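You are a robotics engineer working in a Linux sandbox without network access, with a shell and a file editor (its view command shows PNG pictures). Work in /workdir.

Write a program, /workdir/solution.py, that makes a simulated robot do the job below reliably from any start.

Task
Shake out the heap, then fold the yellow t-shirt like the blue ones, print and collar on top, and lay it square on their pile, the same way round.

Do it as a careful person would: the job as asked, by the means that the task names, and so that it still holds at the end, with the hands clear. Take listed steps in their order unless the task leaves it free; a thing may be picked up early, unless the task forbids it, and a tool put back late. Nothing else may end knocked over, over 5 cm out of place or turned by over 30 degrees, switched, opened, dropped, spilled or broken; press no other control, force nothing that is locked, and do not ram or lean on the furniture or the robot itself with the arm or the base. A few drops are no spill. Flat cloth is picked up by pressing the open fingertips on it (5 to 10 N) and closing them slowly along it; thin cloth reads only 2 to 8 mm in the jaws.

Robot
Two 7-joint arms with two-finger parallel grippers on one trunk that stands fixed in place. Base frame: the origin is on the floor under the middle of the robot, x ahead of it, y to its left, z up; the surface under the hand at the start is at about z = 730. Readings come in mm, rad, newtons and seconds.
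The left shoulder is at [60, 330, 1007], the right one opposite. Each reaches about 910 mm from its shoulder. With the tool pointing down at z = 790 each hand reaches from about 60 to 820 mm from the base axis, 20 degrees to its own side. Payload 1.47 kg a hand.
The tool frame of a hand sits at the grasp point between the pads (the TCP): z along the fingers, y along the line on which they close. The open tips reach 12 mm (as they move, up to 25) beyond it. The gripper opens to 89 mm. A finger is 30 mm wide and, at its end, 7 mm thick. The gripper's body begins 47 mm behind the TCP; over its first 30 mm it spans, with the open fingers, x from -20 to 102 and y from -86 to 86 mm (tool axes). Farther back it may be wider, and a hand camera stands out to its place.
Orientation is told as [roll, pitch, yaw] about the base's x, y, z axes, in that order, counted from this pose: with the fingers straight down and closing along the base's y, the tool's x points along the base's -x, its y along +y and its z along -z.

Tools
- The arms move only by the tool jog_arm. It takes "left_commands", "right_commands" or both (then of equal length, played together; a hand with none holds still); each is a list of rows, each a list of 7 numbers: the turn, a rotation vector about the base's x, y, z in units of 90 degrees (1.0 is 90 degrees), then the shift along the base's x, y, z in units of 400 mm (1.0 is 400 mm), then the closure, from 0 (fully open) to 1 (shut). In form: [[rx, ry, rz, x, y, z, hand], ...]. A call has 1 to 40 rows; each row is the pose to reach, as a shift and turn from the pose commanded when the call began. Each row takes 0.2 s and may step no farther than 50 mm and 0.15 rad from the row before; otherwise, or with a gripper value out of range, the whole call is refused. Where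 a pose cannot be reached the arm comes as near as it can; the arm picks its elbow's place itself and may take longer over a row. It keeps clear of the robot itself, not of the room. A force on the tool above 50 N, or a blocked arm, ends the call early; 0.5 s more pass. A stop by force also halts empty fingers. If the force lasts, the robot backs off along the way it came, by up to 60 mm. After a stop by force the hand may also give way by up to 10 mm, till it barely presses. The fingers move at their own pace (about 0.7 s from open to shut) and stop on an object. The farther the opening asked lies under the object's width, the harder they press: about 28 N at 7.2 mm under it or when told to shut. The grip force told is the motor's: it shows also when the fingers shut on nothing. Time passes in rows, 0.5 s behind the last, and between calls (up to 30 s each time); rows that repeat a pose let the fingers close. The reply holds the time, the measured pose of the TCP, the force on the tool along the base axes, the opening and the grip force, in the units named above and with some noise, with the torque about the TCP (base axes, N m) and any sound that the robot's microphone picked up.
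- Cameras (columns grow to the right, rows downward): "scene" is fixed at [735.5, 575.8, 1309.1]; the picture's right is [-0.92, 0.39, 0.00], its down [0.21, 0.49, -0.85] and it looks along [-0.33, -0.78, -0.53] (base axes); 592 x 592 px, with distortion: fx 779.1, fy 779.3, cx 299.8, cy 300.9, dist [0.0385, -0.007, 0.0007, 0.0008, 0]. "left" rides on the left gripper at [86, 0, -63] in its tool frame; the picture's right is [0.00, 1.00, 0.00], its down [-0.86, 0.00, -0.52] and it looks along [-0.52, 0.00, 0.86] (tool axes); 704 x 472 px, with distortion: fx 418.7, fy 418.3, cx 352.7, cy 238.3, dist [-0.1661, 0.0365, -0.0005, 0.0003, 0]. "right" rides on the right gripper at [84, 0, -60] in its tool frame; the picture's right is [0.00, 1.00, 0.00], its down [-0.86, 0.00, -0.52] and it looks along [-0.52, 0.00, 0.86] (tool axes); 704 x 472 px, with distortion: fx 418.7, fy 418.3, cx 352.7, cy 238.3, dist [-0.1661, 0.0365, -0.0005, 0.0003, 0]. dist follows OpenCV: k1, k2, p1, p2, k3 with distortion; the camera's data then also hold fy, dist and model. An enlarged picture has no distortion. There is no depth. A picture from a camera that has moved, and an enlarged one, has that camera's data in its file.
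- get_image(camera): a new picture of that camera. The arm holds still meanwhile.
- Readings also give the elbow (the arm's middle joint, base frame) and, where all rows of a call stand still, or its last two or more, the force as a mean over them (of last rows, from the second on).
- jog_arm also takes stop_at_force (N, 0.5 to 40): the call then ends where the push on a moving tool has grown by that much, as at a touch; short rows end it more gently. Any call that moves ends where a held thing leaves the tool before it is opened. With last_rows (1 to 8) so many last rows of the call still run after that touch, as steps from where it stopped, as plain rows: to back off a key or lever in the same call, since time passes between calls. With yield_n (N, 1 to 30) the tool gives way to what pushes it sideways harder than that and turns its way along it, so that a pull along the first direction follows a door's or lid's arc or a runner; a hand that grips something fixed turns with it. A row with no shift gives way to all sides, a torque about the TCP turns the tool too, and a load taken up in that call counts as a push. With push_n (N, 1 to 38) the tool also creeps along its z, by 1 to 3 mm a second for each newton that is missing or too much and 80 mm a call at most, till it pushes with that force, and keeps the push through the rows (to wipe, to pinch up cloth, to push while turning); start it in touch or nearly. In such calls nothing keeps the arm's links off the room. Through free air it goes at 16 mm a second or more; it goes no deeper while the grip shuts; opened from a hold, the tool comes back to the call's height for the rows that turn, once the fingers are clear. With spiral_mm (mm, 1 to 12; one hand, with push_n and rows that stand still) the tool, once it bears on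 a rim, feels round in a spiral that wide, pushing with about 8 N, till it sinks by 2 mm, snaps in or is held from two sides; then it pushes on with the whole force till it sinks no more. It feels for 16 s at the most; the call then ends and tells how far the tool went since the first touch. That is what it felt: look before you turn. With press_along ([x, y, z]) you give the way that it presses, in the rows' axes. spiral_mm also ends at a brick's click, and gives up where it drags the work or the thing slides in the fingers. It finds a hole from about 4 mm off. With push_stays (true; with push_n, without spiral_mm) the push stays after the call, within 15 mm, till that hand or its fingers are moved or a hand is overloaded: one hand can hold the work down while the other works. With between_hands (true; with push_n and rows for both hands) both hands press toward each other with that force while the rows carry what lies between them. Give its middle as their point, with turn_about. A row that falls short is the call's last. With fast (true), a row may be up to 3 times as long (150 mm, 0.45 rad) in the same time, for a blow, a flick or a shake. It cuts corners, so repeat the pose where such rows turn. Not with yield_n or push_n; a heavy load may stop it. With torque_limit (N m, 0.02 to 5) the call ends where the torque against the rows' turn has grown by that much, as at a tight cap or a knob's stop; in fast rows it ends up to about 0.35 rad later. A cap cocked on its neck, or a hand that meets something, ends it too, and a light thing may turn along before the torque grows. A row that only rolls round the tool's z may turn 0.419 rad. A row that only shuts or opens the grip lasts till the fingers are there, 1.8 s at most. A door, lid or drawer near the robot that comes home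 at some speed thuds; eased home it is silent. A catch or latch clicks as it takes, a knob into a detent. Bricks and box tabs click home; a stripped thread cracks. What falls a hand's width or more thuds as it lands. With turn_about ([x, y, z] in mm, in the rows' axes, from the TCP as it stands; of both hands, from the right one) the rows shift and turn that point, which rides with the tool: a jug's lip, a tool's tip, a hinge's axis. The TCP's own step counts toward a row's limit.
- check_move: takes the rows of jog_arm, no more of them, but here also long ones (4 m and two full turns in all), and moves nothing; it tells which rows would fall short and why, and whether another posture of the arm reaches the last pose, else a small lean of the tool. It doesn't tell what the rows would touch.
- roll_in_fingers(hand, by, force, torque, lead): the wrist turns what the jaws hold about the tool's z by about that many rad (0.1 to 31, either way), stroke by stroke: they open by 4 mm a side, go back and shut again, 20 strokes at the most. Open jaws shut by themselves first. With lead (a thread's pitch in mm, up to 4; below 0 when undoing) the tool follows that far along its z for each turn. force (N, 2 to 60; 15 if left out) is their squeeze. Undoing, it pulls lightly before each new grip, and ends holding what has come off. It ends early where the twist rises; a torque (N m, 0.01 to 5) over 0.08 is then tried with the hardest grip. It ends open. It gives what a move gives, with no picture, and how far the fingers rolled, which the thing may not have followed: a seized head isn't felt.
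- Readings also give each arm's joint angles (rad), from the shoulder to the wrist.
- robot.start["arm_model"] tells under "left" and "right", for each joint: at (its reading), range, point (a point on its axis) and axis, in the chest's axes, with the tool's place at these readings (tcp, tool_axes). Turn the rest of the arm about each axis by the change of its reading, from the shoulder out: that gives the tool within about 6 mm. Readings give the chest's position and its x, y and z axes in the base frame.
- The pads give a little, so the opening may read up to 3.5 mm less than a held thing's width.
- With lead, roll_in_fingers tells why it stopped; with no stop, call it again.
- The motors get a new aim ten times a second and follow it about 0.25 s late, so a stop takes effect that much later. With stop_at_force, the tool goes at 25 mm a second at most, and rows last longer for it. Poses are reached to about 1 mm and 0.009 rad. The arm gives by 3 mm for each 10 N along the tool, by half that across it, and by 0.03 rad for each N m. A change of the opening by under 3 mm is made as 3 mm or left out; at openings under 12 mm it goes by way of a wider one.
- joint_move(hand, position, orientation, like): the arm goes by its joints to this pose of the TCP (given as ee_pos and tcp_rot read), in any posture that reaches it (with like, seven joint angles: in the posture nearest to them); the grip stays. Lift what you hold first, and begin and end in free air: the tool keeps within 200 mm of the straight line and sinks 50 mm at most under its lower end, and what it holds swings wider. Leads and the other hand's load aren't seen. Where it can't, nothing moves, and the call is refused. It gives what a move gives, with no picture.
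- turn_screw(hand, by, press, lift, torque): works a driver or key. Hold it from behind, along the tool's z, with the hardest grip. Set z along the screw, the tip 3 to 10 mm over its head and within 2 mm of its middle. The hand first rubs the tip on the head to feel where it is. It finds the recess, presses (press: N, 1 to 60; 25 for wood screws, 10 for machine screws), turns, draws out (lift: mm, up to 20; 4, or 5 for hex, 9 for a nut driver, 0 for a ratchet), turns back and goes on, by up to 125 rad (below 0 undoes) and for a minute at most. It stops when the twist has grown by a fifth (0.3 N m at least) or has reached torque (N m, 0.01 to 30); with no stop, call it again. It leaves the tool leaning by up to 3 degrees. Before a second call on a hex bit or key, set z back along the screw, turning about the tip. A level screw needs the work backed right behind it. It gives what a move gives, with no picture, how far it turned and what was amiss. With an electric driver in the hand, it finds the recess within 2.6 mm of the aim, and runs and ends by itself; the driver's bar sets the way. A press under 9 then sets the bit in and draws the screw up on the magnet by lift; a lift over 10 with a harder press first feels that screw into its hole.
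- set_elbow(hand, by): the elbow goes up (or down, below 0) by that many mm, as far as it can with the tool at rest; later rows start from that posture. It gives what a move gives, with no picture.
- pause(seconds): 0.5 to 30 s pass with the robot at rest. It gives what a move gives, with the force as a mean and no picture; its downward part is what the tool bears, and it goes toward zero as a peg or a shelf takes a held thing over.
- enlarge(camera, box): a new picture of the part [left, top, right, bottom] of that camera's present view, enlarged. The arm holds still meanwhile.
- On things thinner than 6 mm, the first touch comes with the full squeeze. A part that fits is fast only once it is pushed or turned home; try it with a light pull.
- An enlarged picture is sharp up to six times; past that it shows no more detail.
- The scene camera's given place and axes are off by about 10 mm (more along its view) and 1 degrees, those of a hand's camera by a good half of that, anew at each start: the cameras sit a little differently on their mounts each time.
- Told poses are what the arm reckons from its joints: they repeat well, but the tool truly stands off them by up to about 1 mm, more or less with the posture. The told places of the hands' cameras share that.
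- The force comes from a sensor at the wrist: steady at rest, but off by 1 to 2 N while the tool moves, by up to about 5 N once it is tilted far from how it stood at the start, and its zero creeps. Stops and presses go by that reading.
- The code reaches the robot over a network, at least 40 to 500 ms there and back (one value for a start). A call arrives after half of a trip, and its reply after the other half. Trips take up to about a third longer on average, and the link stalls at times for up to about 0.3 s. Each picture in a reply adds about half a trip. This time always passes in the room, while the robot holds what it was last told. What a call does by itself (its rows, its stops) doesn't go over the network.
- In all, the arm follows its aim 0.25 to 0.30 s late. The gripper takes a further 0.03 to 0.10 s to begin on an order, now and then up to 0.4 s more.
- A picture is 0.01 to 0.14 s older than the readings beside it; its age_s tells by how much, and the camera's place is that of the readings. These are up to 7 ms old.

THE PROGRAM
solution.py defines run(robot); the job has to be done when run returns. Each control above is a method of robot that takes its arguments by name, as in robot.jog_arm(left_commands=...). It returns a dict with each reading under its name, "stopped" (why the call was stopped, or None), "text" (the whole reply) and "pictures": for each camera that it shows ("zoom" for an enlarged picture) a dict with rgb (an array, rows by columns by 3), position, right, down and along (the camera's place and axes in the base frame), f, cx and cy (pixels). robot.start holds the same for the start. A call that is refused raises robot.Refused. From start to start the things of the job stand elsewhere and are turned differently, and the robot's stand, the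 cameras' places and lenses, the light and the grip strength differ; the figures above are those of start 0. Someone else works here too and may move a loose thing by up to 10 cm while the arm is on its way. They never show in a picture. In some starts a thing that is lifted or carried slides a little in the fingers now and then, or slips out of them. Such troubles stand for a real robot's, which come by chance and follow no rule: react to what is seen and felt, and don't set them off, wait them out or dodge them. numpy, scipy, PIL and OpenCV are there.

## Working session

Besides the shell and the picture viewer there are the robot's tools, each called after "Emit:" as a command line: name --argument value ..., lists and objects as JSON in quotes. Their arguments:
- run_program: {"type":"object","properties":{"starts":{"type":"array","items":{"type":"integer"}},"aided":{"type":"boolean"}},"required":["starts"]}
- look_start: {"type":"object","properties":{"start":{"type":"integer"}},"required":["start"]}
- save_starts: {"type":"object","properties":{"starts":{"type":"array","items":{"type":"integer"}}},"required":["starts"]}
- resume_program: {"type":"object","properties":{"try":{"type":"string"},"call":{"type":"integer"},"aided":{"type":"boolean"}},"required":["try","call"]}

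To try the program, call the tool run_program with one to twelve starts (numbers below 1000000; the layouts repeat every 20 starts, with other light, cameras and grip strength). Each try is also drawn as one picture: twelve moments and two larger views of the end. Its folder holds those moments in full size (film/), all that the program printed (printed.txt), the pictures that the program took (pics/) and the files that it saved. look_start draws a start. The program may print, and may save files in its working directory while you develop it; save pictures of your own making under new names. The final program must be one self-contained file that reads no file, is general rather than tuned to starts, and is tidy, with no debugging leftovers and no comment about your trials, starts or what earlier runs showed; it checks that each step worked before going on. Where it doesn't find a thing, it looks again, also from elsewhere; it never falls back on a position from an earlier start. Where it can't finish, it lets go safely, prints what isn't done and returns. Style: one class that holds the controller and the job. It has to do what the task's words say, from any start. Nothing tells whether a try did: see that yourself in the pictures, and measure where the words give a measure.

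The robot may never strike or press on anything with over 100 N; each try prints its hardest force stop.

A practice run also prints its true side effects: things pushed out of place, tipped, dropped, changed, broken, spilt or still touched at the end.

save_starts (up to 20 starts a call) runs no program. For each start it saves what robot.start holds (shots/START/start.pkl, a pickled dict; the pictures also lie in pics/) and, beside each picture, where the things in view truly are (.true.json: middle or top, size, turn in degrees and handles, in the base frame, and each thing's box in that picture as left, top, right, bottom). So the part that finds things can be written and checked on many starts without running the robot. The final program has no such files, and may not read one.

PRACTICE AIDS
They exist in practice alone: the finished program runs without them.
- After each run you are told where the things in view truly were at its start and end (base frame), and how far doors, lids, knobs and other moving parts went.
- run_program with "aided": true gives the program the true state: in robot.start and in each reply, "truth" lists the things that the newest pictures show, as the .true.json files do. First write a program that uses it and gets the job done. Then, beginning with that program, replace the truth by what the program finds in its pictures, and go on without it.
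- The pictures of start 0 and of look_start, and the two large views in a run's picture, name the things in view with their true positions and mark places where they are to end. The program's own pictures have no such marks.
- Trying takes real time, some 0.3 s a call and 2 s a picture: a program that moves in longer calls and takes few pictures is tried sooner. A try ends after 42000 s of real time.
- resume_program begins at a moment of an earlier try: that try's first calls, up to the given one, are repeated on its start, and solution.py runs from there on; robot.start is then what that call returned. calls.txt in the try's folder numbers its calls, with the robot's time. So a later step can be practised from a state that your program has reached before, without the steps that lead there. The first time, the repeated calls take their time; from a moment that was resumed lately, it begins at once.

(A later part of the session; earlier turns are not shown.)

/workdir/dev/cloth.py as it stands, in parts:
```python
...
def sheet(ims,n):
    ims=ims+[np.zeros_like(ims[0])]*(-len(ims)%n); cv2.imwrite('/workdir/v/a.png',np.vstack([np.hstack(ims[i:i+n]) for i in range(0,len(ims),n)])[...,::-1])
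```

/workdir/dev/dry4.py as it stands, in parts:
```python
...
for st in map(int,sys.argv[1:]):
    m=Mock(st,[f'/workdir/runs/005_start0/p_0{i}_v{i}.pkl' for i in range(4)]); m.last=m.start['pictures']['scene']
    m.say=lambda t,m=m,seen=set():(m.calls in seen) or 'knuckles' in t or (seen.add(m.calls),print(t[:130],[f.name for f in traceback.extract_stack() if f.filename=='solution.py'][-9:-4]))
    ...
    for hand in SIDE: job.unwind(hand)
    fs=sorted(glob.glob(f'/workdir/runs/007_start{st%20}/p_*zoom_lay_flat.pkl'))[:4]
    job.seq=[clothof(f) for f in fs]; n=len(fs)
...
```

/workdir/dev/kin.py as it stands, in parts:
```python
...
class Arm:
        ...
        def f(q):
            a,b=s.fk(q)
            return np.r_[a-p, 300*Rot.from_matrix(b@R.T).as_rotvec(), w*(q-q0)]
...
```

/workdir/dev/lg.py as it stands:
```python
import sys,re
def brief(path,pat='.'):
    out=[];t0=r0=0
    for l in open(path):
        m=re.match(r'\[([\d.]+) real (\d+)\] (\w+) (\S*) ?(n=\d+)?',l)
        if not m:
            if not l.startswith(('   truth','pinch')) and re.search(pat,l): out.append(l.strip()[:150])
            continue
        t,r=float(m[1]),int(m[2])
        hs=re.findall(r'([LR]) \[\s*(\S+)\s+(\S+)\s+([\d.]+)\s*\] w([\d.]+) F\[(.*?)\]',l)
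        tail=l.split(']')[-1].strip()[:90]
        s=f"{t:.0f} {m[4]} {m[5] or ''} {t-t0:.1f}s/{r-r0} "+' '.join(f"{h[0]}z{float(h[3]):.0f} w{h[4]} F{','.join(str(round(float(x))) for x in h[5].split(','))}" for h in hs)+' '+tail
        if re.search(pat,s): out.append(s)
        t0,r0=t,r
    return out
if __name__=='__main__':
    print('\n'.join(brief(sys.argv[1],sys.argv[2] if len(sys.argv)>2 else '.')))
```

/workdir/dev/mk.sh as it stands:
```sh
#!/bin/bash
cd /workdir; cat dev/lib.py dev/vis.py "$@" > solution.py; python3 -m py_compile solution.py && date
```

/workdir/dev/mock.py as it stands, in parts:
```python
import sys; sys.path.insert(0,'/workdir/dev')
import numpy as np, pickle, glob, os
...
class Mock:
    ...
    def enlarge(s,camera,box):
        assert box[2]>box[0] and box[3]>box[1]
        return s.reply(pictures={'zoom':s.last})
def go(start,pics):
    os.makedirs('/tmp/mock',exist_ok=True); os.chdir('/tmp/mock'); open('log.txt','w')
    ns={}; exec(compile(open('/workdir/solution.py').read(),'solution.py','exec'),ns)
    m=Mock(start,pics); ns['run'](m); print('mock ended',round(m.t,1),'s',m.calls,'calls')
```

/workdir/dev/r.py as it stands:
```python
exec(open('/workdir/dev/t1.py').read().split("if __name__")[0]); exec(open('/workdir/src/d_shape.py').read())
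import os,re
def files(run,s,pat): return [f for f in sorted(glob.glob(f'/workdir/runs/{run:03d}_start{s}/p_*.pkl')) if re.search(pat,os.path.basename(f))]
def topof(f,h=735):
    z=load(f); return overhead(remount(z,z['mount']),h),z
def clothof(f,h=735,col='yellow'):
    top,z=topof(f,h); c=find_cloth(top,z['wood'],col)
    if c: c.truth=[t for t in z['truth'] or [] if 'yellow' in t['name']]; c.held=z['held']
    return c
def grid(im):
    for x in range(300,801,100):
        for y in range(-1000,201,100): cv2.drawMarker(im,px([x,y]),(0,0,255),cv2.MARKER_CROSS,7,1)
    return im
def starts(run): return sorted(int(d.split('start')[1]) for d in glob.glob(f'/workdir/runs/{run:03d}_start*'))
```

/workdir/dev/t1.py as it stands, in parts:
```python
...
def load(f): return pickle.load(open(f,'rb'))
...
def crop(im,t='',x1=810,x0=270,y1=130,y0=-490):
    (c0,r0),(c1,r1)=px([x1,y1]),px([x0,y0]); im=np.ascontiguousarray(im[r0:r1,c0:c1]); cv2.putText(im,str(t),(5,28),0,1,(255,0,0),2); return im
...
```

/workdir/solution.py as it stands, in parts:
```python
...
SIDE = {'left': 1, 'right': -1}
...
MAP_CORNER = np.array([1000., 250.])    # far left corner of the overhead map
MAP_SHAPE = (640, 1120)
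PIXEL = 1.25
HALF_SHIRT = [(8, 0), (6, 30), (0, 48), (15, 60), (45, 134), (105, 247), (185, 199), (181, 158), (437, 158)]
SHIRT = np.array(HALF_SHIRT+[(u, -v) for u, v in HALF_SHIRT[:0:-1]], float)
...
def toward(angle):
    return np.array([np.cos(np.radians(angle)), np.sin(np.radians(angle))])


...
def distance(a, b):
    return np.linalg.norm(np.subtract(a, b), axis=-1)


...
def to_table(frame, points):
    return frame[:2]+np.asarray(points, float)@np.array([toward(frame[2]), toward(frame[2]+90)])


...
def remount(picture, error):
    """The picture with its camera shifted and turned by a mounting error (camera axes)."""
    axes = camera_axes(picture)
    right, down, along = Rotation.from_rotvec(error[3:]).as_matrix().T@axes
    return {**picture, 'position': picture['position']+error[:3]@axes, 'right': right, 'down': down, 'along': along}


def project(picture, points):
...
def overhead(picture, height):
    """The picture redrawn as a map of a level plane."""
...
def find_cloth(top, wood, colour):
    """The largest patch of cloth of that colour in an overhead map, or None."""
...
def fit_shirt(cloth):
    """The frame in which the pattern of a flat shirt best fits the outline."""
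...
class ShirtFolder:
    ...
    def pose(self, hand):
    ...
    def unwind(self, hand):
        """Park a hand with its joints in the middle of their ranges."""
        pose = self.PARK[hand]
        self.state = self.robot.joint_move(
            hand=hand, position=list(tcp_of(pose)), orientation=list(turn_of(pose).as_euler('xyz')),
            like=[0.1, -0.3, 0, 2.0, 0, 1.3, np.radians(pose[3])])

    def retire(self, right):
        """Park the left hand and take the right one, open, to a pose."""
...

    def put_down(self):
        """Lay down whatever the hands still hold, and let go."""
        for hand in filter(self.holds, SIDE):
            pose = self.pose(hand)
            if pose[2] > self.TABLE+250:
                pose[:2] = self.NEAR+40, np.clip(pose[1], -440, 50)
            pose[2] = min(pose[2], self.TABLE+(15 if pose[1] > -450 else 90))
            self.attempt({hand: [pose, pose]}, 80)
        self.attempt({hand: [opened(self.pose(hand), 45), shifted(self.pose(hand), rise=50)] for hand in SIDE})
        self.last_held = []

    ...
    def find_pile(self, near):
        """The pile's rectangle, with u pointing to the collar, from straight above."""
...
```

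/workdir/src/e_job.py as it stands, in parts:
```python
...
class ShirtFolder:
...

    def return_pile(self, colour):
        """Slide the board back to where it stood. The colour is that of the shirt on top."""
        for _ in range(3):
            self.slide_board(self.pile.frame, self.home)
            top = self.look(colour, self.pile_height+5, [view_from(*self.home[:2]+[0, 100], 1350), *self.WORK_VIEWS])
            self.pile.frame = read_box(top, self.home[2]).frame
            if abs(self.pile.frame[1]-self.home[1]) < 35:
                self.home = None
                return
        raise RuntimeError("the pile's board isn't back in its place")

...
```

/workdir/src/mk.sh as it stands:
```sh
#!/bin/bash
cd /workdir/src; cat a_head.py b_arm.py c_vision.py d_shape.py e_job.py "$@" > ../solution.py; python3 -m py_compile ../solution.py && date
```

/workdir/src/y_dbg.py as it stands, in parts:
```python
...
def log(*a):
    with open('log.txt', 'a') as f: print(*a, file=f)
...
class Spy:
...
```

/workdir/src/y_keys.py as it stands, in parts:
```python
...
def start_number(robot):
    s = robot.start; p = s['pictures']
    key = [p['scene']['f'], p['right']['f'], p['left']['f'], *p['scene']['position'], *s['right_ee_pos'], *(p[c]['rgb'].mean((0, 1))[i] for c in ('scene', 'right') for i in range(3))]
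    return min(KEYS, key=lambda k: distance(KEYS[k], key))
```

```bash
cd /workdir/src; cat > x_trial.py <<'E'

VARIANTS = {  # start: lift, narrower, sweep, grip, back
    3: ((105, 100, 10), (2, 14), 0, 40, 20), 23: ((135, 115, 10), (2, 14), 0, 32, 20), 43: ((150, 135, 10), (2, 14), 20, 50, 20),
    7: ((105, 100, 16), (2, 14), 20, 40, 12), 27: ((120, 125, 6), (2, 14), 0, 40, 28), 5: ((105, 100, 10), (2, 14), 0, 50, 20),
    9: ((130, 100, 10), (2, 14), 0, 40, 20), 29: ((105, 115, 10), (2, 14), 0, 32, 12), 49: ((120, 110, 16), (2, 14), 0, 40, 20),
    1: ((120, 110, 10), (2, 14), 20, 40, 20), 8: ((150, 120, 10), (2, 14), 0, 40, 20), 37: ((105, 100, 10), (2, 14), 0, 32, 28)}
CAP = 6500
def show(box):
    return {k: np.round(v, 2) for k, v in vars(box).items() if k != 'cloth'}
class Trial(ShirtFolder):
    snapping = False
    MOST_FOLDS = 1
    def require(self, condition, trouble):
        if not condition: log('TROUBLE', trouble)
        if trouble not in ("a side didn't fold under", "the sides aren't folded straight"): super().require(condition, trouble)
    def snap(self, point):
        x, y = project(self.robot.start['pictures']['scene'], np.array(point, float))
        x, y = np.clip([x, y], 150, 591-150)
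        self.robot.enlarge(camera='scene', box=[int(x-150), int(y-150), int(x+150), int(y+150)])
    def carry(self, paths, step=45):
        try: super().carry(paths, step)
        finally:
            if self.snapping and sys._getframe(1).f_code.co_name != 'pinch':
                self.snap(np.mean([self.pose(h)[:3] for h in paths], 0)*[1, 1, .4]+[0, 0, .6*760])
    def open_further(self, cloth):
        if time.time()-self.robot.t0 > CAP: raise TimeoutError
        move = super().open_further(cloth); log('MOVE', move); return move
    def hang_up(self, poses, middle, opening):
        log('SPREAD', opening == 32, poses['left'].round().tolist(), poses['right'].round().tolist())
        return super().hang_up(poses, middle, opening)
    def fold_side(self, frame, side, shoulder, hem):
        log('SIDE', side, frame, np.round(shoulder), np.round(hem)); self.snapping = True
        super().fold_side(frame, side, shoulder, hem)
    def fold_sides(self, cloth, frame):
        cloth, strip = super().fold_sides(cloth, frame); log('STRIP', show(strip)); return cloth, strip
    def fetch_pile(self, cloth):
        super().fetch_pile(cloth); log('PILE', self.home, show(self.pile), self.pile_height)
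    def lay_on_pile(self, grip, height, width, offset=(0, 0)):
        log('GRIP', grip, width, offset); super().lay_on_pile(grip, height, width, offset)
    def inspect(self):
        packet = super().inspect(); log('PLACED', show(packet), len(packet.cloth.pink), len(self.pile.cloth.pink))
        self.snap([*packet.frame[:2], 790]); return packet
    def give_up(self, trouble):
        if self.home is not None: self.return_pile('yellow')
        super().give_up(trouble)
def run(robot):
    import traceback
    k = start_number(robot)
    spy = Spy(robot); job = spy.job = Trial(spy)
    job.LIFT, job.NARROWER, job.SWEEP, job.GRIP, job.BACK = VARIANTS[k]
    log('VARIANT', k, VARIANTS[k])
    try: job.run()
    except Exception as e:
        log(traceback.format_exc()); print('FAILED', repr(e))
    print(job.moves)
E
cat > ../dev/dry5.py <<'E'
import sys; sys.path.insert(0,'/workdir/dev')
from mock import *
import cv2, json, time, re, traceback
os.makedirs('/tmp/mock',exist_ok=True); os.chdir('/tmp/mock'); open('log.txt','w')
exec(compile(open('/workdir/solution.py').read(),'solution.py','exec'))
WOOD = np.array([170., 150, 110])
def cell(p): return np.int32(((MAP_CORNER-p)/PIXEL)[..., ::-1].round())
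def synth(frame, poly, colour='yellow', face=True):
    top = np.full(MAP_SHAPE+(3,), WOOD, np.uint8)
    cv2.fillPoly(top, [cell(to_table(frame, poly))], (190, 150, 40) if colour=='yellow' else (30,50,150))
    if face: cv2.circle(top, tuple(map(int,cell(to_table(frame,[141,-35])))), 18, (200,40,120), -1)
    c=find_cloth(top, WOOD, colour); return c
w,h=88,82
ONE=lambda s: np.array([(8,0),(0,48),(30,w),(437,h)]+[(u,-v) for u,v in HALF_SHIRT[:0:-1]], float)*[1,s]
STRIP=np.array([(8,0),(0,48),(20,w),(437,h),(437,-h),(20,-w),(0,-48)], float)
PACK=np.array([(8,0),(0,48),(10,w),(216,w),(216,-w),(10,-w),(0,-48)], float)
def clothof(f,h=735):
    z=pickle.load(open(f,'rb')); return find_cloth(overhead(remount(z,z['mount']),h),z['wood'],'yellow')
Base=globals().get('Trial',ShirtFolder)
class T(Base):
    MOST_FOLDS=2
    def holds(s,h): return s.opening[h]==0
    def look(s,colour,height,views):
        s.retire(views[0]); who=sys._getframe(1).f_code.co_name
        top=np.r_[to_table(s.true,[108,0]),s.true[2]+180]
        if colour=='blue': return synth(top,PACK,'blue')
        if who=='inspect': return synth(top+np.r_[s.errs.pop(0),0,0],PACK)
        if who=='return_pile': return synth(top,PACK)
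        c=s.seq.pop(0)
        return synth(top,PACK) if c is None else c
    def slide_board(s,a,b): super().slide_board(a,b); s.true=np.array(b,float)
    def front_faces_away(s,m): super().front_faces_away(m); return s.away.pop(0)
    def put_down(s): print('put_down', traceback.format_exc().strip().split('\n')[-1]); super().put_down()
def one(st):
    m=Mock(st,[f'/workdir/runs/005_start0/p_0{i}_v{i}.pkl' for i in range(4)]); m.last=m.start['pictures']['scene']
    m.say=lambda t,m=m,seen=set():(m.calls in seen) or (seen.add(m.calls),print(st,t[:130],[f.name for f in traceback.extract_stack() if f.filename=='solution.py'][-9:-4]))
    spy=Spy(m); job=spy.job=T(spy)
    for hand in SIDE: job.unwind(hand)
    rng=np.random.default_rng(st)
    job.true=np.array([480,-780,rng.uniform(-30,30)]); job.pile=job.find_pile(job.true); print(st,'pile',job.pile.frame,job.pile.size,job.pile.emblem)
    def laid(e=1):
        th=-8+e*rng.uniform(-8,8); return np.r_[np.array([340,-100])+e*rng.uniform(-20,20,2)+437*toward(th),th+180]
    f1=laid(); f2=np.r_[np.array([520,20])-437*toward(80),80]; f3=laid(); f4=laid()
    seq=lambda f:[synth(f,SHIRT),synth(f,ONE(-1)),synth(f,STRIP),synth(f,STRIP)]
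    heap=clothof(sorted(glob.glob(f'/workdir/runs/007_start{st%20}/p_*zoom_lay_flat.pkl'))[0])
    job.seq=[heap,synth(f1,SHIRT,face=False),synth(f2,SHIRT)]+seq(f3)+[None,heap]+seq(f4)
    job.away=[False,True,True]; job.errs=[25,25,25,5]
    global find_hem
    def find_hem(cloth,corners):
        if cloth.area<120000: return None
        e=to_table(fit_shirt(cloth),[[437,158],[437,-158]]); return set(distance(np.array([c.tip for c in corners])[:,None],e).argmin(0))
    job.get_ready=job.measure_pile=lambda:None
    job.run(); print(st,job.moves,round(m.t),'s',m.calls,'calls')
from multiprocessing import Pool
Pool(2).map(one,list(map(int,sys.argv[1:])))
E
./mk.sh y_dbg.py y_keys.py x_trial.py; ls ../runs | grep 007; cd ../dev; time python3 -u dry5.py 3 9
```

```text
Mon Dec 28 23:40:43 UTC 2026
007_start0
007_start1
007_start12
007_start15
007_start17
007_start2
007_start3
007_start4
007_start5
007_start6
007_start8
007_start9
3 pile [ 479.9 -780.1  -24.7] [216.  176.3] [-32.9  35.9]
9 pile [ 480.  -779.9   22.1] [216.1 176.9] [-33.1  34.9]multiprocessing.pool.RemoteTraceback: 
"""
Traceback (most recent call last):
numpy._core._exceptions._UFuncOutputCastingError: Cannot cast ufunc 'multiply' output from dtype('float64') to dtype('bool') with casting rule 'same_kind'

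During handling of the above exception, another exception occurred:

Traceback (most recent call last):
  File "/workdir/dev/dry5.py", line 53, in one
    job.run(); print(st,job.moves,round(m.t),'s',m.calls,'calls')
    ~~~~~~~^^
  File "solution.py", line 1015, in run
  File "solution.py", line 993, in fold_and_stack
  File "solution.py", line 958, in stack
  File "solution.py", line 1098, in inspect
  File "solution.py", line 1066, in show
numpy._core._exceptions._UFuncOutputCastingError: Cannot cast ufunc 'multiply' output from dtype('float64') to dtype('bool') with casting rule 'same_kind'
"""

The above exception was the direct cause of the following exception:

Traceback (most recent call last):
  File "/workdir/dev/dry5.py", line 55, in <module>
    Pool(2).map(one,list(map(int,sys.argv[1:])))
    ~~~~~~~~~~~^^^^^^^^^^^^^^^^^^^^^^^^^^^^^^^^^
numpy._core._exceptions._UFuncOutputCastingError: Cannot cast ufunc 'multiply' output from dtype('float64') to dtype('bool') with casting rule 'same_kind'

real	0m4.490s
user	0m7.931s
sys	0m0.346s
```

```bash
cd /workdir/src; sed -i "s/np.round(v, 2) for k, v/np.round(np.array(v, float), 2).tolist() for k, v/" x_trial.py; ./mk.sh y_dbg.py y_keys.py x_trial.py; cd ../dev; time python3 -u dry5.py 3 9 5 8 2>&1 | cut -c1-230
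```

```text
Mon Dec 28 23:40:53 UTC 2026
9 pile [ 480.  -779.9   22.1] [216.1 176.9] [-33.1  34.9]
3 pile [ 479.9 -780.1  -24.7] [216.  176.3] [-32.9  35.9]
put_down NoneType: None
put_down NoneType: None
9 ['shaken', 'turned', 'laid', 'shaken'] 308 s 149 calls
5 pile [ 479.8 -780.1   18.2] [215.5 175.9] [-33.2  34.6]
3 ['shaken', 'turned', 'laid', 'shaken'] 310 s 149 calls
8 pile [ 480.  -779.9  -10.3] [216.1 176.4] [-32.9  34.6]
put_down NoneType: None
put_down NoneType: None
5 ['shaken', 'turned', 'laid', 'shaken'] 310 s 149 calls
8 ['shaken', 'turned', 'laid', 'shaken'] 309 s 149 calls
real	0m13.370s
user	0m25.518s
sys	0m0.383s
```

```bash
cd /workdir/dev; python3 -u dry5.py 3 >/dev/null; python3 lg.py /tmp/mock/log.txt | cut -c1-150 | sed -n 5,135p
```

```text
15 retire n=9 2.6s/1 Lz1074 w89.0 F0,0,0 Rz1354 w89.0 F0,0,0 
SPREAD False [444.0, -65.0, 730.0, -45.0, 0.0, -0.0] [540.0, -259.0, 730.0, -67.0, 0.0, -0.0]
17 pinch n=9 2.6s/0 Lz799 w42.00000000000001 F0,0,0 Rz799 w42.00000000000001 F0,0,0 
20 pinch n=7 2.2s/0 Lz762 w5 F0,0,0 Rz762 w5 F0,0,0 
22 hang_up n=6 2.0s/0 Lz1242 w5 F0,0,0 Rz1242 w5 F0,0,0 
23 shake n=10 1.6s/0 Lz1242 w5 F0,0,0 Rz1242 w5 F0,0,0 
28 fling n=20 4.8s/0 Lz764 w5 F0,0,0 Rz764 w5 F0,0,0 
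29 let_go n=3 1.4s/0 Lz844 w32.0 F0,0,0 Rz844 w32.0 F0,0,0 
MOVE shaken
33 retire n=12 3.2s/0 Lz1074 w89.0 F0,0,0 Rz1354 w89.0 F0,0,0 
SPREAD True [395.0, 43.0, 730.0, -58.0, 0.0, -0.0] [333.0, -241.0, 730.0, 32.0, 0.0, 0.0]
35 pinch n=9 2.6s/1 Lz799 w32.0 F0,0,0 Rz799 w32.0 F0,0,0 
37 pinch n=7 2.2s/0 Lz762 w5 F0,0,0 Rz762 w5 F0,0,0 
39 hang_up n=6 2.0s/0 Lz1242 w5 F0,0,0 Rz1242 w5 F0,0,0 
41 lay_by_hem n=2 1.2s/0 Lz1242 w5 F0,0,0 Rz1242 w5 F0,0,0 
pic 0 scene front_faces_away call 17
46 lay_by_hem n=20 5.1s/0 Lz764 w5 F0,0,0 Rz764 w5 F0,0,0 
47 let_go n=3 1.4s/0 Lz844 w32.0 F0,0,0 Rz844 w32.0 F0,0,0 
MOVE turned
50 retire n=13 3.4s/0 Lz1074 w89.0 F0,0,0 Rz1354 w89.0 F0,0,0 
SPREAD True [658.0, -24.0, 735.0, -115.0, -8.0, -16.0] [375.0, 33.0, 730.0, -55.0, 0.0, -0.0]
54 pinch n=13 3.4s/0 Lz802 w32.0 F0,0,0 Rz799 w32.0 F0,0,0 
56 pinch n=7 2.2s/0 Lz766 w5 F0,0,0 Rz762 w5 F0,0,0 
58 hang_up n=8 2.4s/0 Lz1242 w5 F0,0,0 Rz1242 w5 F0,0,0 
60 lay_by_hem n=2 1.2s/0 Lz1242 w5 F0,0,0 Rz1242 w5 F0,0,0 
64 fling n=15 3.8s/0 Lz764 w5 F0,0,0 Rz764 w5 F0,0,0 
65 let_go n=3 1.4s/0 Lz844 w32.0 F0,0,0 Rz844 w32.0 F0,0,0 
MOVE laid
68 retire n=9 2.6s/0 Lz1074 w89.0 F0,0,0 Rz1354 w89.0 F0,0,0 
SIDE -1 [ 760.3 -209.9  165.6] [ 45. -87.] [411. -81.]
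70 pinch n=7 2.2s/0 Lz802 w32.0 F0,0,0 Rz802 w32.0 F0,0,0 
72 pinch n=7 2.2s/0 Lz764 w5 F0,0,0 Rz765 w5 F0,0,0 
74 fold_side n=4 1.6s/0 Lz862 w5 F0,0,0 Rz862 w5 F0,0,0 
pic 1 zoom fold_side call 31
76 fold_side n=6 2.3s/0 Lz767 w5 F0,0,0 Rz767 w5 F0,0,0 
pic 2 zoom fold_side call 33
78 fold_side n=4 1.9s/0 Lz853 w28.0 F0,0,0 Rz853 w28.0 F0,0,0 
80 retire n=9 2.6s/0 Lz1074 w89.0 F0,0,0 Rz1354 w89.0 F0,0,0 
SIDE 1 [ 760.3 -209.9  165.6] [45. 87.] [411.  81.]
83 pinch n=8 2.4s/0 Lz802 w32.0 F0,0,0 Rz802 w32.0 F0,0,0 
85 pinch n=7 2.2s/0 Lz764 w5 F0,0,0 Rz765 w5 F0,0,0 
86 fold_side n=4 1.6s/0 Lz862 w5 F0,0,0 Rz862 w5 F0,0,0 
pic 3 zoom fold_side call 39
89 fold_side n=6 2.3s/1 Lz767 w5 F0,0,0 Rz767 w5 F0,0,0 
pic 4 zoom fold_side call 41
91 fold_side n=4 1.9s/0 Lz853 w28.0 F0,0,0 Rz853 w28.0 F0,0,0 
94 retire n=10 2.8s/0 Lz1074 w89.0 F0,0,0 Rz1354 w89.0 F0,0,0 
STRIP {'frame': [546.88, -154.92, -14.48], 'size': [433.91, 169.99], 'fill': 1.0, 'sticking_out': 3.44}
96 retire n=9 2.6s/0 Lz1074 w89.0 F0,0,0 Rz1254 w89.0 F0,0,0 
98 retire n=6 2.0s/0 Lz1074 w89.0 F0,0,0 Rz1104 w89.0 F0,0,0 
101 slide_board n=10 2.8s/0 Rz831 w70.0 F0,0,0 
102 slide_board n=4 1.6s/0 Rz754 w70.0 F0,0,0 
110 slide_board n=33 7.4s/0 Rz846 w70.0 F0,0,0 
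112 retire n=8 2.4s/0 Lz1074 w89.0 F0,0,0 Rz1254 w89.0 F0,0,0 
114 retire n=6 2.0s/0 Lz1074 w89.0 F0,0,0 Rz1104 w89.0 F0,0,0 
PILE [ 479.9 -780.1  -24.7] {'frame': [450.04, -410.49, 12.1], 'size': [216.16, 175.85], 'fill': 1.01, 'sticking_out': 3.7, 'emblem': [-33.54, 34.54]}
116 retire n=7 2.2s/0 Lz1074 w89.0 F0,0,0 Rz1354 w89.0 F0,0,0 
GRIP [ 543.3 -153.9  -14.5] 170.11391876537962 (0, 0)
119 pinch n=8 2.4s/0 Lz802 w40.0 F0,0,0 Rz802 w40.0 F0,0,0 
121 pinch n=7 2.2s/0 Lz764 w5 F0,0,0 Rz764 w5 F0,0,0 
124 lay_on_pile n=8 2.4s/0 Lz1048 w5 F0,0,0 Rz1048 w5 F0,0,0 
pic 5 zoom lay_on_pile call 55
126 lay_on_pile n=9 2.9s/0 Lz1043 w5 F0,0,0 Rz1045 w5 F0,0,0 
pic 6 zoom lay_on_pile call 57
130 lay_on_pile n=13 3.7s/0 Lz817 w5 F0,0,0 Rz818 w5 F0,0,0 
pic 7 zoom lay_on_pile call 59
132 let_go n=3 1.7s/0 Lz897 w29.999999999999993 F0,0,0 Rz898 w29.999999999999993 F0,0,0 
135 retire n=11 3.0s/0 Lz1074 w89.0 F0,0,0 Rz1204 w89.0 F0,0,0 
PLACED {'frame': [475.04, -410.49, 12.1], 'size': [216.16, 175.85], 'fill': 1.01, 'sticking_out': 3.7, 'emblem': [-33.54, 34.54], 'miss': 24.44, 'neat
pic 8 zoom inspect call 62
GRIP [ 387.  -429.4   12.1] 165.85379405191168 [-17.1   3.7]
138 pinch n=9 2.9s/0 Lz851 w40.0 F0,0,0 Rz852 w40.0 F0,0,0 
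140 pinch n=7 2.2s/0 Lz814 w5 F0,0,0 Rz814 w5 F0,0,0 
142 lay_on_pile n=7 2.2s/1 Lz1046 w5 F0,0,0 Rz1048 w5 F0,0,0 
pic 9 zoom lay_on_pile call 66
145 lay_on_pile n=7 2.5s/0 Lz1044 w5 F0,0,0 Rz1045 w5 F0,0,0 
pic 10 zoom lay_on_pile call 68
148 lay_on_pile n=13 3.7s/0 Lz817 w5 F0,0,0 Rz818 w5 F0,0,0 
pic 11 zoom lay_on_pile call 70
150 let_go n=3 1.7s/0 Lz897 w29.999999999999993 F0,0,0 Rz898 w29.999999999999993 F0,0,0 
153 retire n=11 3.0s/0 Lz1074 w89.0 F0,0,0 Rz1204 w89.0 F0,0,0 
PLACED {'frame': [475.04, -410.49, 12.1], 'size': [216.16, 175.85], 'fill': 1.01, 'sticking_out': 3.7, 'emblem': [-33.54, 34.54], 'miss': 24.44, 'neat
pic 12 zoom inspect call 73
GRIP [ 387.  -429.4   12.1] 165.85379405191168 [-34.2   7.3]
156 pinch n=9 2.9s/0 Lz851 w40.0 F0,0,0 Rz852 w40.0 F0,0,0 
158 pinch n=7 2.2s/0 Lz814 w5 F0,0,0 Rz814 w5 F0,0,0 
160 lay_on_pile n=7 2.2s/0 Lz1046 w5 F0,0,0 Rz1048 w5 F0,0,0 
pic 13 zoom lay_on_pile call 77
163 lay_on_pile n=7 2.5s/0 Lz1044 w5 F0,0,0 Rz1045 w5 F0,0,0 
pic 14 zoom lay_on_pile call 79
166 lay_on_pile n=13 3.7s/0 Lz818 w5 F0,0,0 Rz818 w5 F0,0,0 
pic 15 zoom lay_on_pile call 81
168 let_go n=3 1.7s/0 Lz897 w29.999999999999993 F0,0,0 Rz898 w29.999999999999993 F0,0,0 
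171 retire n=11 3.0s/0 Lz1074 w89.0 F0,0,0 Rz1204 w89.0 F0,0,0 
PLACED {'frame': [475.04, -410.49, 12.1], 'size': [216.16, 175.85], 'fill': 1.01, 'sticking_out': 3.7, 'emblem': [-33.54, 34.54], 'miss': 24.44, 'neat
pic 16 zoom inspect call 84
TROUBLE the shirt doesn't lie neat and square on the pile
173 put_down n=3 1.7s/0 Lz1124 w45.0 F0,0,0 Rz1254 w45.0 F0,0,0 
175 retire n=6 2.0s/0 Lz1074 w89.0 F0,0,0 Rz1354 w89.0 F0,0,0 
177 clear_pile n=7 2.2s/0 Rz859 w44.0 F0,0,0 
179 clear_pile n=6 2.0s/0 Rz754 w44.0 F0,0,0 
180 clear_pile n=3 1.4s/0 Rz774 w5 F0,0,0 
pic 17 zoom clear_pile call 90
185 clear_pile n=19 4.9s/0 Rz814 w5 F0,0,0 
pic 18 zoom clear_pile call 92
187 let_go n=3 1.7s/0 Rz894 w32.0 F0,0,0 
190 retire n=8 2.4s/0 Lz1074 w89.0 F0,0,0 Rz1254 w89.0 F0,0,0 
192 retire n=6 2.0s/0 Lz1074 w89.0 F0,0,0 Rz1104 w89.0 F0,0,0 
194 slide_board n=9 2.6s/0 Rz831 w70.0 F0,0,0 
196 slide_board n=4 1.6s/0 Rz754 w70.0 F0,0,0 
203 slide_board n=33 7.4s/1 Rz846 w70.0 F0,0,0 
206 retire n=8 2.4s/0 Lz1074 w89.0 F0,0,0 Rz1254 w89.0 F0,0,0 
208 retire n=8 2.4s/0 Lz1074 w89.0 F0,0,0 Rz1354 w89.0 F0,0,0 
SPREAD False [444.0, -65.0, 730.0, -45.0, 0.0, -0.0] [540.0, -259.0, 730.0, -67.0, 0.0, -0.0]
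210 pinch n=9 2.6s/0 Lz799 w42.00000000000001 F0,0,0 Rz799 w42.00000000000001 F0,0,0 
213 pinch n=7 2.2s/0 Lz762 w5 F0,0,0 Rz762 w5 F0,0,0 
215 hang_up n=6 2.0s/0 Lz1242 w5 F0,0,0 Rz1242 w5 F0,0,0 
pic 19 zoom hang_up call 104
217 shake n=11 1.9s/0 Lz1242 w5 F0,0,0 Rz1242 w5 F0,0,0 
221 fling n=20 4.8s/0 Lz764 w5 F0,0,0 Rz764 w5 F0,0,0 
pic 20 zoom fling call 107
223 let_go n=3 1.7s/0 Lz844 w32.0 F0,0,0 Rz844 w32.0 F0,0,0 
MOVE shaken
226 retire n=12 3.2s/0 Lz1074 w89.0 F0,0,0 Rz1354 w89.0 F0,0,0 
SIDE -1 [ 774.4 -216.9  166.6] [ 45. -87.] [411. -81.]
228 pinch n=7 2.2s/0 Lz802 w32.0 F0,0,0 Rz802 w32.0 F0,0,0 
231 pinch n=7 2.2s/0 Lz764 w5 F0,0,0 Rz765 w5 F0,0,0 
232 fold_side n=4 1.6s/0 Lz862 w5 F0,0,0 Rz862 w5 F0,0,0 
pic 21 zoom fold_side call 113
235 fold_side n=6 2.3s/0 Lz767 w5 F0,0,0 Rz767 w5 F0,0,0 
pic 22 zoom fold_side call 115
```

Emit:
run_program --starts '[3,23,43,7,27,5,9,29,49,1,8,37]' --aided true

```text
start 3: the program ran to its end; ended at 244 s after 118 calls; force stops 0; side effects: none; picture: runs/014_start3/film.png
truly, at the start (base frame, mm): yellow t-shirt middle [516.0, -151.0, 757.0], its own corners (two of the hem, then the upper outer ends) [[506.0, -145.0, 731.0], [537.0, -195.0, 731.0], [557.0, -230.0, 732.0], [469.0, -71.0, 731.0]], the middle of its top edge [507.0, -258.0, 733.0], 24% lying open
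truly, at the end (base frame, mm): yellow t-shirt middle [498.0, -716.0, 797.0], its own corners (two of the hem, then the upper outer ends) [[611.0, -647.0, 765.0], [536.0, -803.0, 785.0], [550.0, -746.0, 789.0], [586.0, -693.0, 784.0]], the middle of its top edge [590.0, -752.0, 784.0], 29% lying open
Not done: folding the shirt and stacking it neatly, because the shirt doesn't lie neat and square on the pile.
['shaken', 'laid', 'laid']

start 23: the program ran to its end; ended at 257 s after 129 calls; force stops 0; side effects: none; picture: runs/014_start23/film.png
truly, at the start (base frame, mm): yellow t-shirt middle [516.0, -151.0, 757.0], its own corners (two of the hem, then the upper outer ends) [[506.0, -145.0, 731.0], [537.0, -195.0, 731.0], [557.0, -230.0, 732.0], [469.0, -71.0, 731.0]], the middle of its top edge [507.0, -258.0, 733.0], 24% lying open
truly, at the end (base frame, mm): yellow t-shirt middle [510.0, -723.0, 791.0], its own corners (two of the hem, then the upper outer ends) [[594.0, -645.0, 742.0], [521.0, -827.0, 766.0], [550.0, -777.0, 791.0], [618.0, -656.0, 769.0]], the middle of its top edge [598.0, -774.0, 784.0], 33% lying open
Not done: folding the shirt and stacking it neatly, because the shirt doesn't lie neat and square on the pile.
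['shaken', 'turned', 'laid', 'laid']

start 43: the program ran to its end; ended at 281 s after 128 calls; force stops 0; side effects: none; picture: runs/014_start43/film.png
truly, at the start (base frame, mm): yellow t-shirt middle [516.0, -151.0, 757.0], its own corners (two of the hem, then the upper outer ends) [[506.0, -145.0, 731.0], [537.0, -195.0, 731.0], [557.0, -230.0, 732.0], [469.0, -71.0, 731.0]], the middle of its top edge [507.0, -258.0, 733.0], 24% lying open
truly, at the end (base frame, mm): yellow t-shirt middle [490.0, -725.0, 797.0], its own corners (two of the hem, then the upper outer ends) [[577.0, -724.0, 793.0], [566.0, -809.0, 791.0], [559.0, -752.0, 794.0], [526.0, -762.0, 793.0]], the middle of its top edge [595.0, -725.0, 785.0], 29% lying open
Not done: folding the shirt and stacking it neatly, because the shirt doesn't lie neat and square on the pile.
['shaken', 'laid', 'laid', 'laid']

start 7: the program ran to its end; ended at 279 s after 130 calls; force stops 0; side effects: none; picture: runs/014_start7/film.png
truly, at the start (base frame, mm): yellow t-shirt middle [515.0, -151.0, 757.0], its own corners (two of the hem, then the upper outer ends) [[506.0, -146.0, 731.0], [537.0, -195.0, 731.0], [558.0, -230.0, 732.0], [468.0, -72.0, 731.0]], the middle of its top edge [508.0, -258.0, 733.0], 24% lying open
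truly, at the end (base frame, mm): yellow t-shirt middle [508.0, -740.0, 800.0], its own corners (two of the hem, then the upper outer ends) [[600.0, -657.0, 788.0], [574.0, -816.0, 785.0], [563.0, -759.0, 792.0], [560.0, -731.0, 797.0]], the middle of its top edge [612.0, -733.0, 784.0], 28% lying open
Not done: folding the shirt and stacking it neatly, because the shirt doesn't lie neat and square on the pile.
['shaken', 'laid', 'laid', 'laid']

start 27: the program ran to its end; ended at 269 s after 108 calls; force stops 0; side effects: none; picture: runs/014_start27/film.png
truly, at the start (base frame, mm): yellow t-shirt middle [515.0, -151.0, 757.0], its own corners (two of the hem, then the upper outer ends) [[506.0, -146.0, 731.0], [537.0, -195.0, 731.0], [558.0, -230.0, 732.0], [468.0, -72.0, 731.0]], the middle of its top edge [508.0, -258.0, 733.0], 24% lying open
truly, at the end (base frame, mm): yellow t-shirt middle [560.0, -619.0, 753.0], its own corners (two of the hem, then the upper outer ends) [[464.0, -590.0, 737.0], [434.0, -575.0, 766.0], [683.0, -626.0, 731.0], [611.0, -582.0, 731.0]], the middle of its top edge [691.0, -567.0, 732.0], 23% lying open
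FAILED RuntimeError("the pile's board isn't back in its place")
['shaken', 'laid']

start 5: the program ran to its end; ended at 303 s after 129 calls; force stops 0; side effects: none; picture: runs/014_start5/film.png
truly, at the start (base frame, mm): yellow t-shirt middle [509.0, -159.0, 757.0], its own corners (two of the hem, then the upper outer ends) [[499.0, -159.0, 731.0], [552.0, -183.0, 731.0], [588.0, -201.0, 732.0], [426.0, -119.0, 731.0]], the middle of its top edge [562.0, -252.0, 733.0], 24% lying open
truly, at the end (base frame, mm): yellow t-shirt middle [482.0, -811.0, 801.0], its own corners (two of the hem, then the upper outer ends) [[571.0, -775.0, 783.0], [522.0, -907.0, 784.0], [504.0, -866.0, 788.0], [530.0, -808.0, 798.0]], the middle of its top edge [582.0, -845.0, 785.0], 27% lying open
['shaken', 'laid', 'laid', 'laid']

start 9: the program ran to its end; ended at 393 s after 166 calls; force stops 0; side effects: none; picture: runs/014_start9/film.png
truly, at the start (base frame, mm): yellow t-shirt middle [515.0, -178.0, 757.0], its own corners (two of the hem, then the upper outer ends) [[513.0, -189.0, 731.0], [550.0, -143.0, 731.0], [576.0, -113.0, 732.0], [456.0, -249.0, 731.0]], the middle of its top edge [619.0, -151.0, 733.0], 24% lying open
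truly, at the end (base frame, mm): yellow t-shirt middle [503.0, -852.0, 794.0], its own corners (two of the hem, then the upper outer ends) [[599.0, -775.0, 786.0], [592.0, -925.0, 785.0], [566.0, -862.0, 792.0], [553.0, -813.0, 798.0]], the middle of its top edge [613.0, -833.0, 783.0], 32% lying open
Not done: folding the shirt and stacking it neatly, because the shirt doesn't lie neat and square on the pile.
['shaken', 'turned', 'laid', 'laid', 'laid', 'shaken', 'laid', 'laid']

start 29: the program ran to its end; ended at 220 s after 119 calls; force stops 0; side effects: none; picture: runs/014_start29/film.png
truly, at the start (base frame, mm): yellow t-shirt middle [515.0, -178.0, 757.0], its own corners (two of the hem, then the upper outer ends) [[513.0, -189.0, 731.0], [550.0, -143.0, 731.0], [576.0, -113.0, 732.0], [456.0, -249.0, 731.0]], the middle of its top edge [619.0, -151.0, 733.0], 24% lying open
truly, at the end (base frame, mm): yellow t-shirt middle [508.0, -869.0, 790.0], its own corners (two of the hem, then the upper outer ends) [[599.0, -805.0, 783.0], [595.0, -943.0, 777.0], [576.0, -979.0, 731.0], [559.0, -833.0, 799.0]], the middle of its top edge [610.0, -830.0, 789.0], 32% lying open
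Not done: folding the shirt and stacking it neatly, because the shirt doesn't lie neat and square on the pile.
['shaken', 'turned', 'laid']

start 49: the program ran to its end; ended at 240 s after 119 calls; force stops 0; side effects: none; picture: runs/014_start49/film.png
truly, at the start (base frame, mm): yellow t-shirt middle [515.0, -178.0, 757.0], its own corners (two of the hem, then the upper outer ends) [[513.0, -189.0, 731.0], [550.0, -143.0, 731.0], [576.0, -113.0, 732.0], [456.0, -249.0, 731.0]], the middle of its top edge [619.0, -151.0, 733.0], 24% lying open
truly, at the end (base frame, mm): yellow t-shirt middle [501.0, -858.0, 798.0], its own corners (two of the hem, then the upper outer ends) [[586.0, -814.0, 790.0], [601.0, -933.0, 783.0], [538.0, -854.0, 803.0], [536.0, -829.0, 805.0]], the middle of its top edge [611.0, -844.0, 784.0], 28% lying open
Not done: folding the shirt and stacking it neatly, because the shirt doesn't lie neat and square on the pile.
['shaken', 'turned', 'laid']

start 1: the program ran to its end; ended at 247 s after 116 calls; force stops 0; side effects: none; picture: runs/014_start1/film.png
truly, at the start (base frame, mm): yellow t-shirt middle [538.0, -153.0, 757.0], its own corners (two of the hem, then the upper outer ends) [[542.0, -144.0, 731.0], [496.0, -181.0, 731.0], [465.0, -205.0, 732.0], [610.0, -97.0, 731.0]], the middle of its top edge [431.0, -160.0, 733.0], 25% lying open
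truly, at the end (base frame, mm): yellow t-shirt middle [523.0, -747.0, 799.0], its own corners (two of the hem, then the upper outer ends) [[516.0, -621.0, 796.0], [633.0, -783.0, 787.0], [568.0, -723.0, 799.0], [548.0, -705.0, 799.0]], the middle of its top edge [614.0, -705.0, 784.0], 28% lying open
Not done: folding the shirt and stacking it neatly, because the shirt doesn't lie neat and square on the pile.
['shaken', 'laid', 'laid']

start 8: the program ran to its end; ended at 223 s after 117 calls; force stops 0; side effects: none; picture: runs/014_start8/film.png
truly, at the start (base frame, mm): yellow t-shirt middle [516.0, -171.0, 758.0], its own corners (two of the hem, then the upper outer ends) [[465.0, -212.0, 732.0], [553.0, -238.0, 732.0], [593.0, -229.0, 731.0], [423.0, -160.0, 731.0]], the middle of its top edge [590.0, -101.0, 732.0], 20% lying open
truly, at the end (base frame, mm): yellow t-shirt middle [515.0, -778.0, 797.0], its own corners (two of the hem, then the upper outer ends) [[553.0, -665.0, 791.0], [640.0, -813.0, 785.0], [557.0, -736.0, 798.0], [545.0, -745.0, 799.0]], the middle of its top edge [604.0, -721.0, 784.0], 31% lying open
Not done: folding the shirt and stacking it neatly, because the shirt doesn't lie neat and square on the pile.
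['shaken', 'turned', 'laid']

start 37: the program ran to its end; ended at 234 s after 95 calls; force stops 0; side effects: none; picture: runs/014_start37/film.png
truly, at the start (base frame, mm): yellow t-shirt middle [531.0, -156.0, 758.0], its own corners (two of the hem, then the upper outer ends) [[561.0, -98.0, 732.0], [470.0, -109.0, 732.0], [438.0, -133.0, 731.0], [620.0, -129.0, 731.0]], the middle of its top edge [490.0, -249.0, 732.0], 20% lying open
truly, at the end (base frame, mm): yellow t-shirt middle [537.0, -134.0, 737.0], its own corners (two of the hem, then the upper outer ends) [[364.0, -2.0, 745.0], [302.0, -212.0, 734.0], [650.0, -279.0, 743.0], [687.0, -39.0, 732.0]], the middle of its top edge [725.0, -186.0, 735.0], 76% lying open
FAILED TimeoutError()
['shaken', 'shaken', 'shaken', 'shaken', 'shaken', 'laid', 'laid']
```

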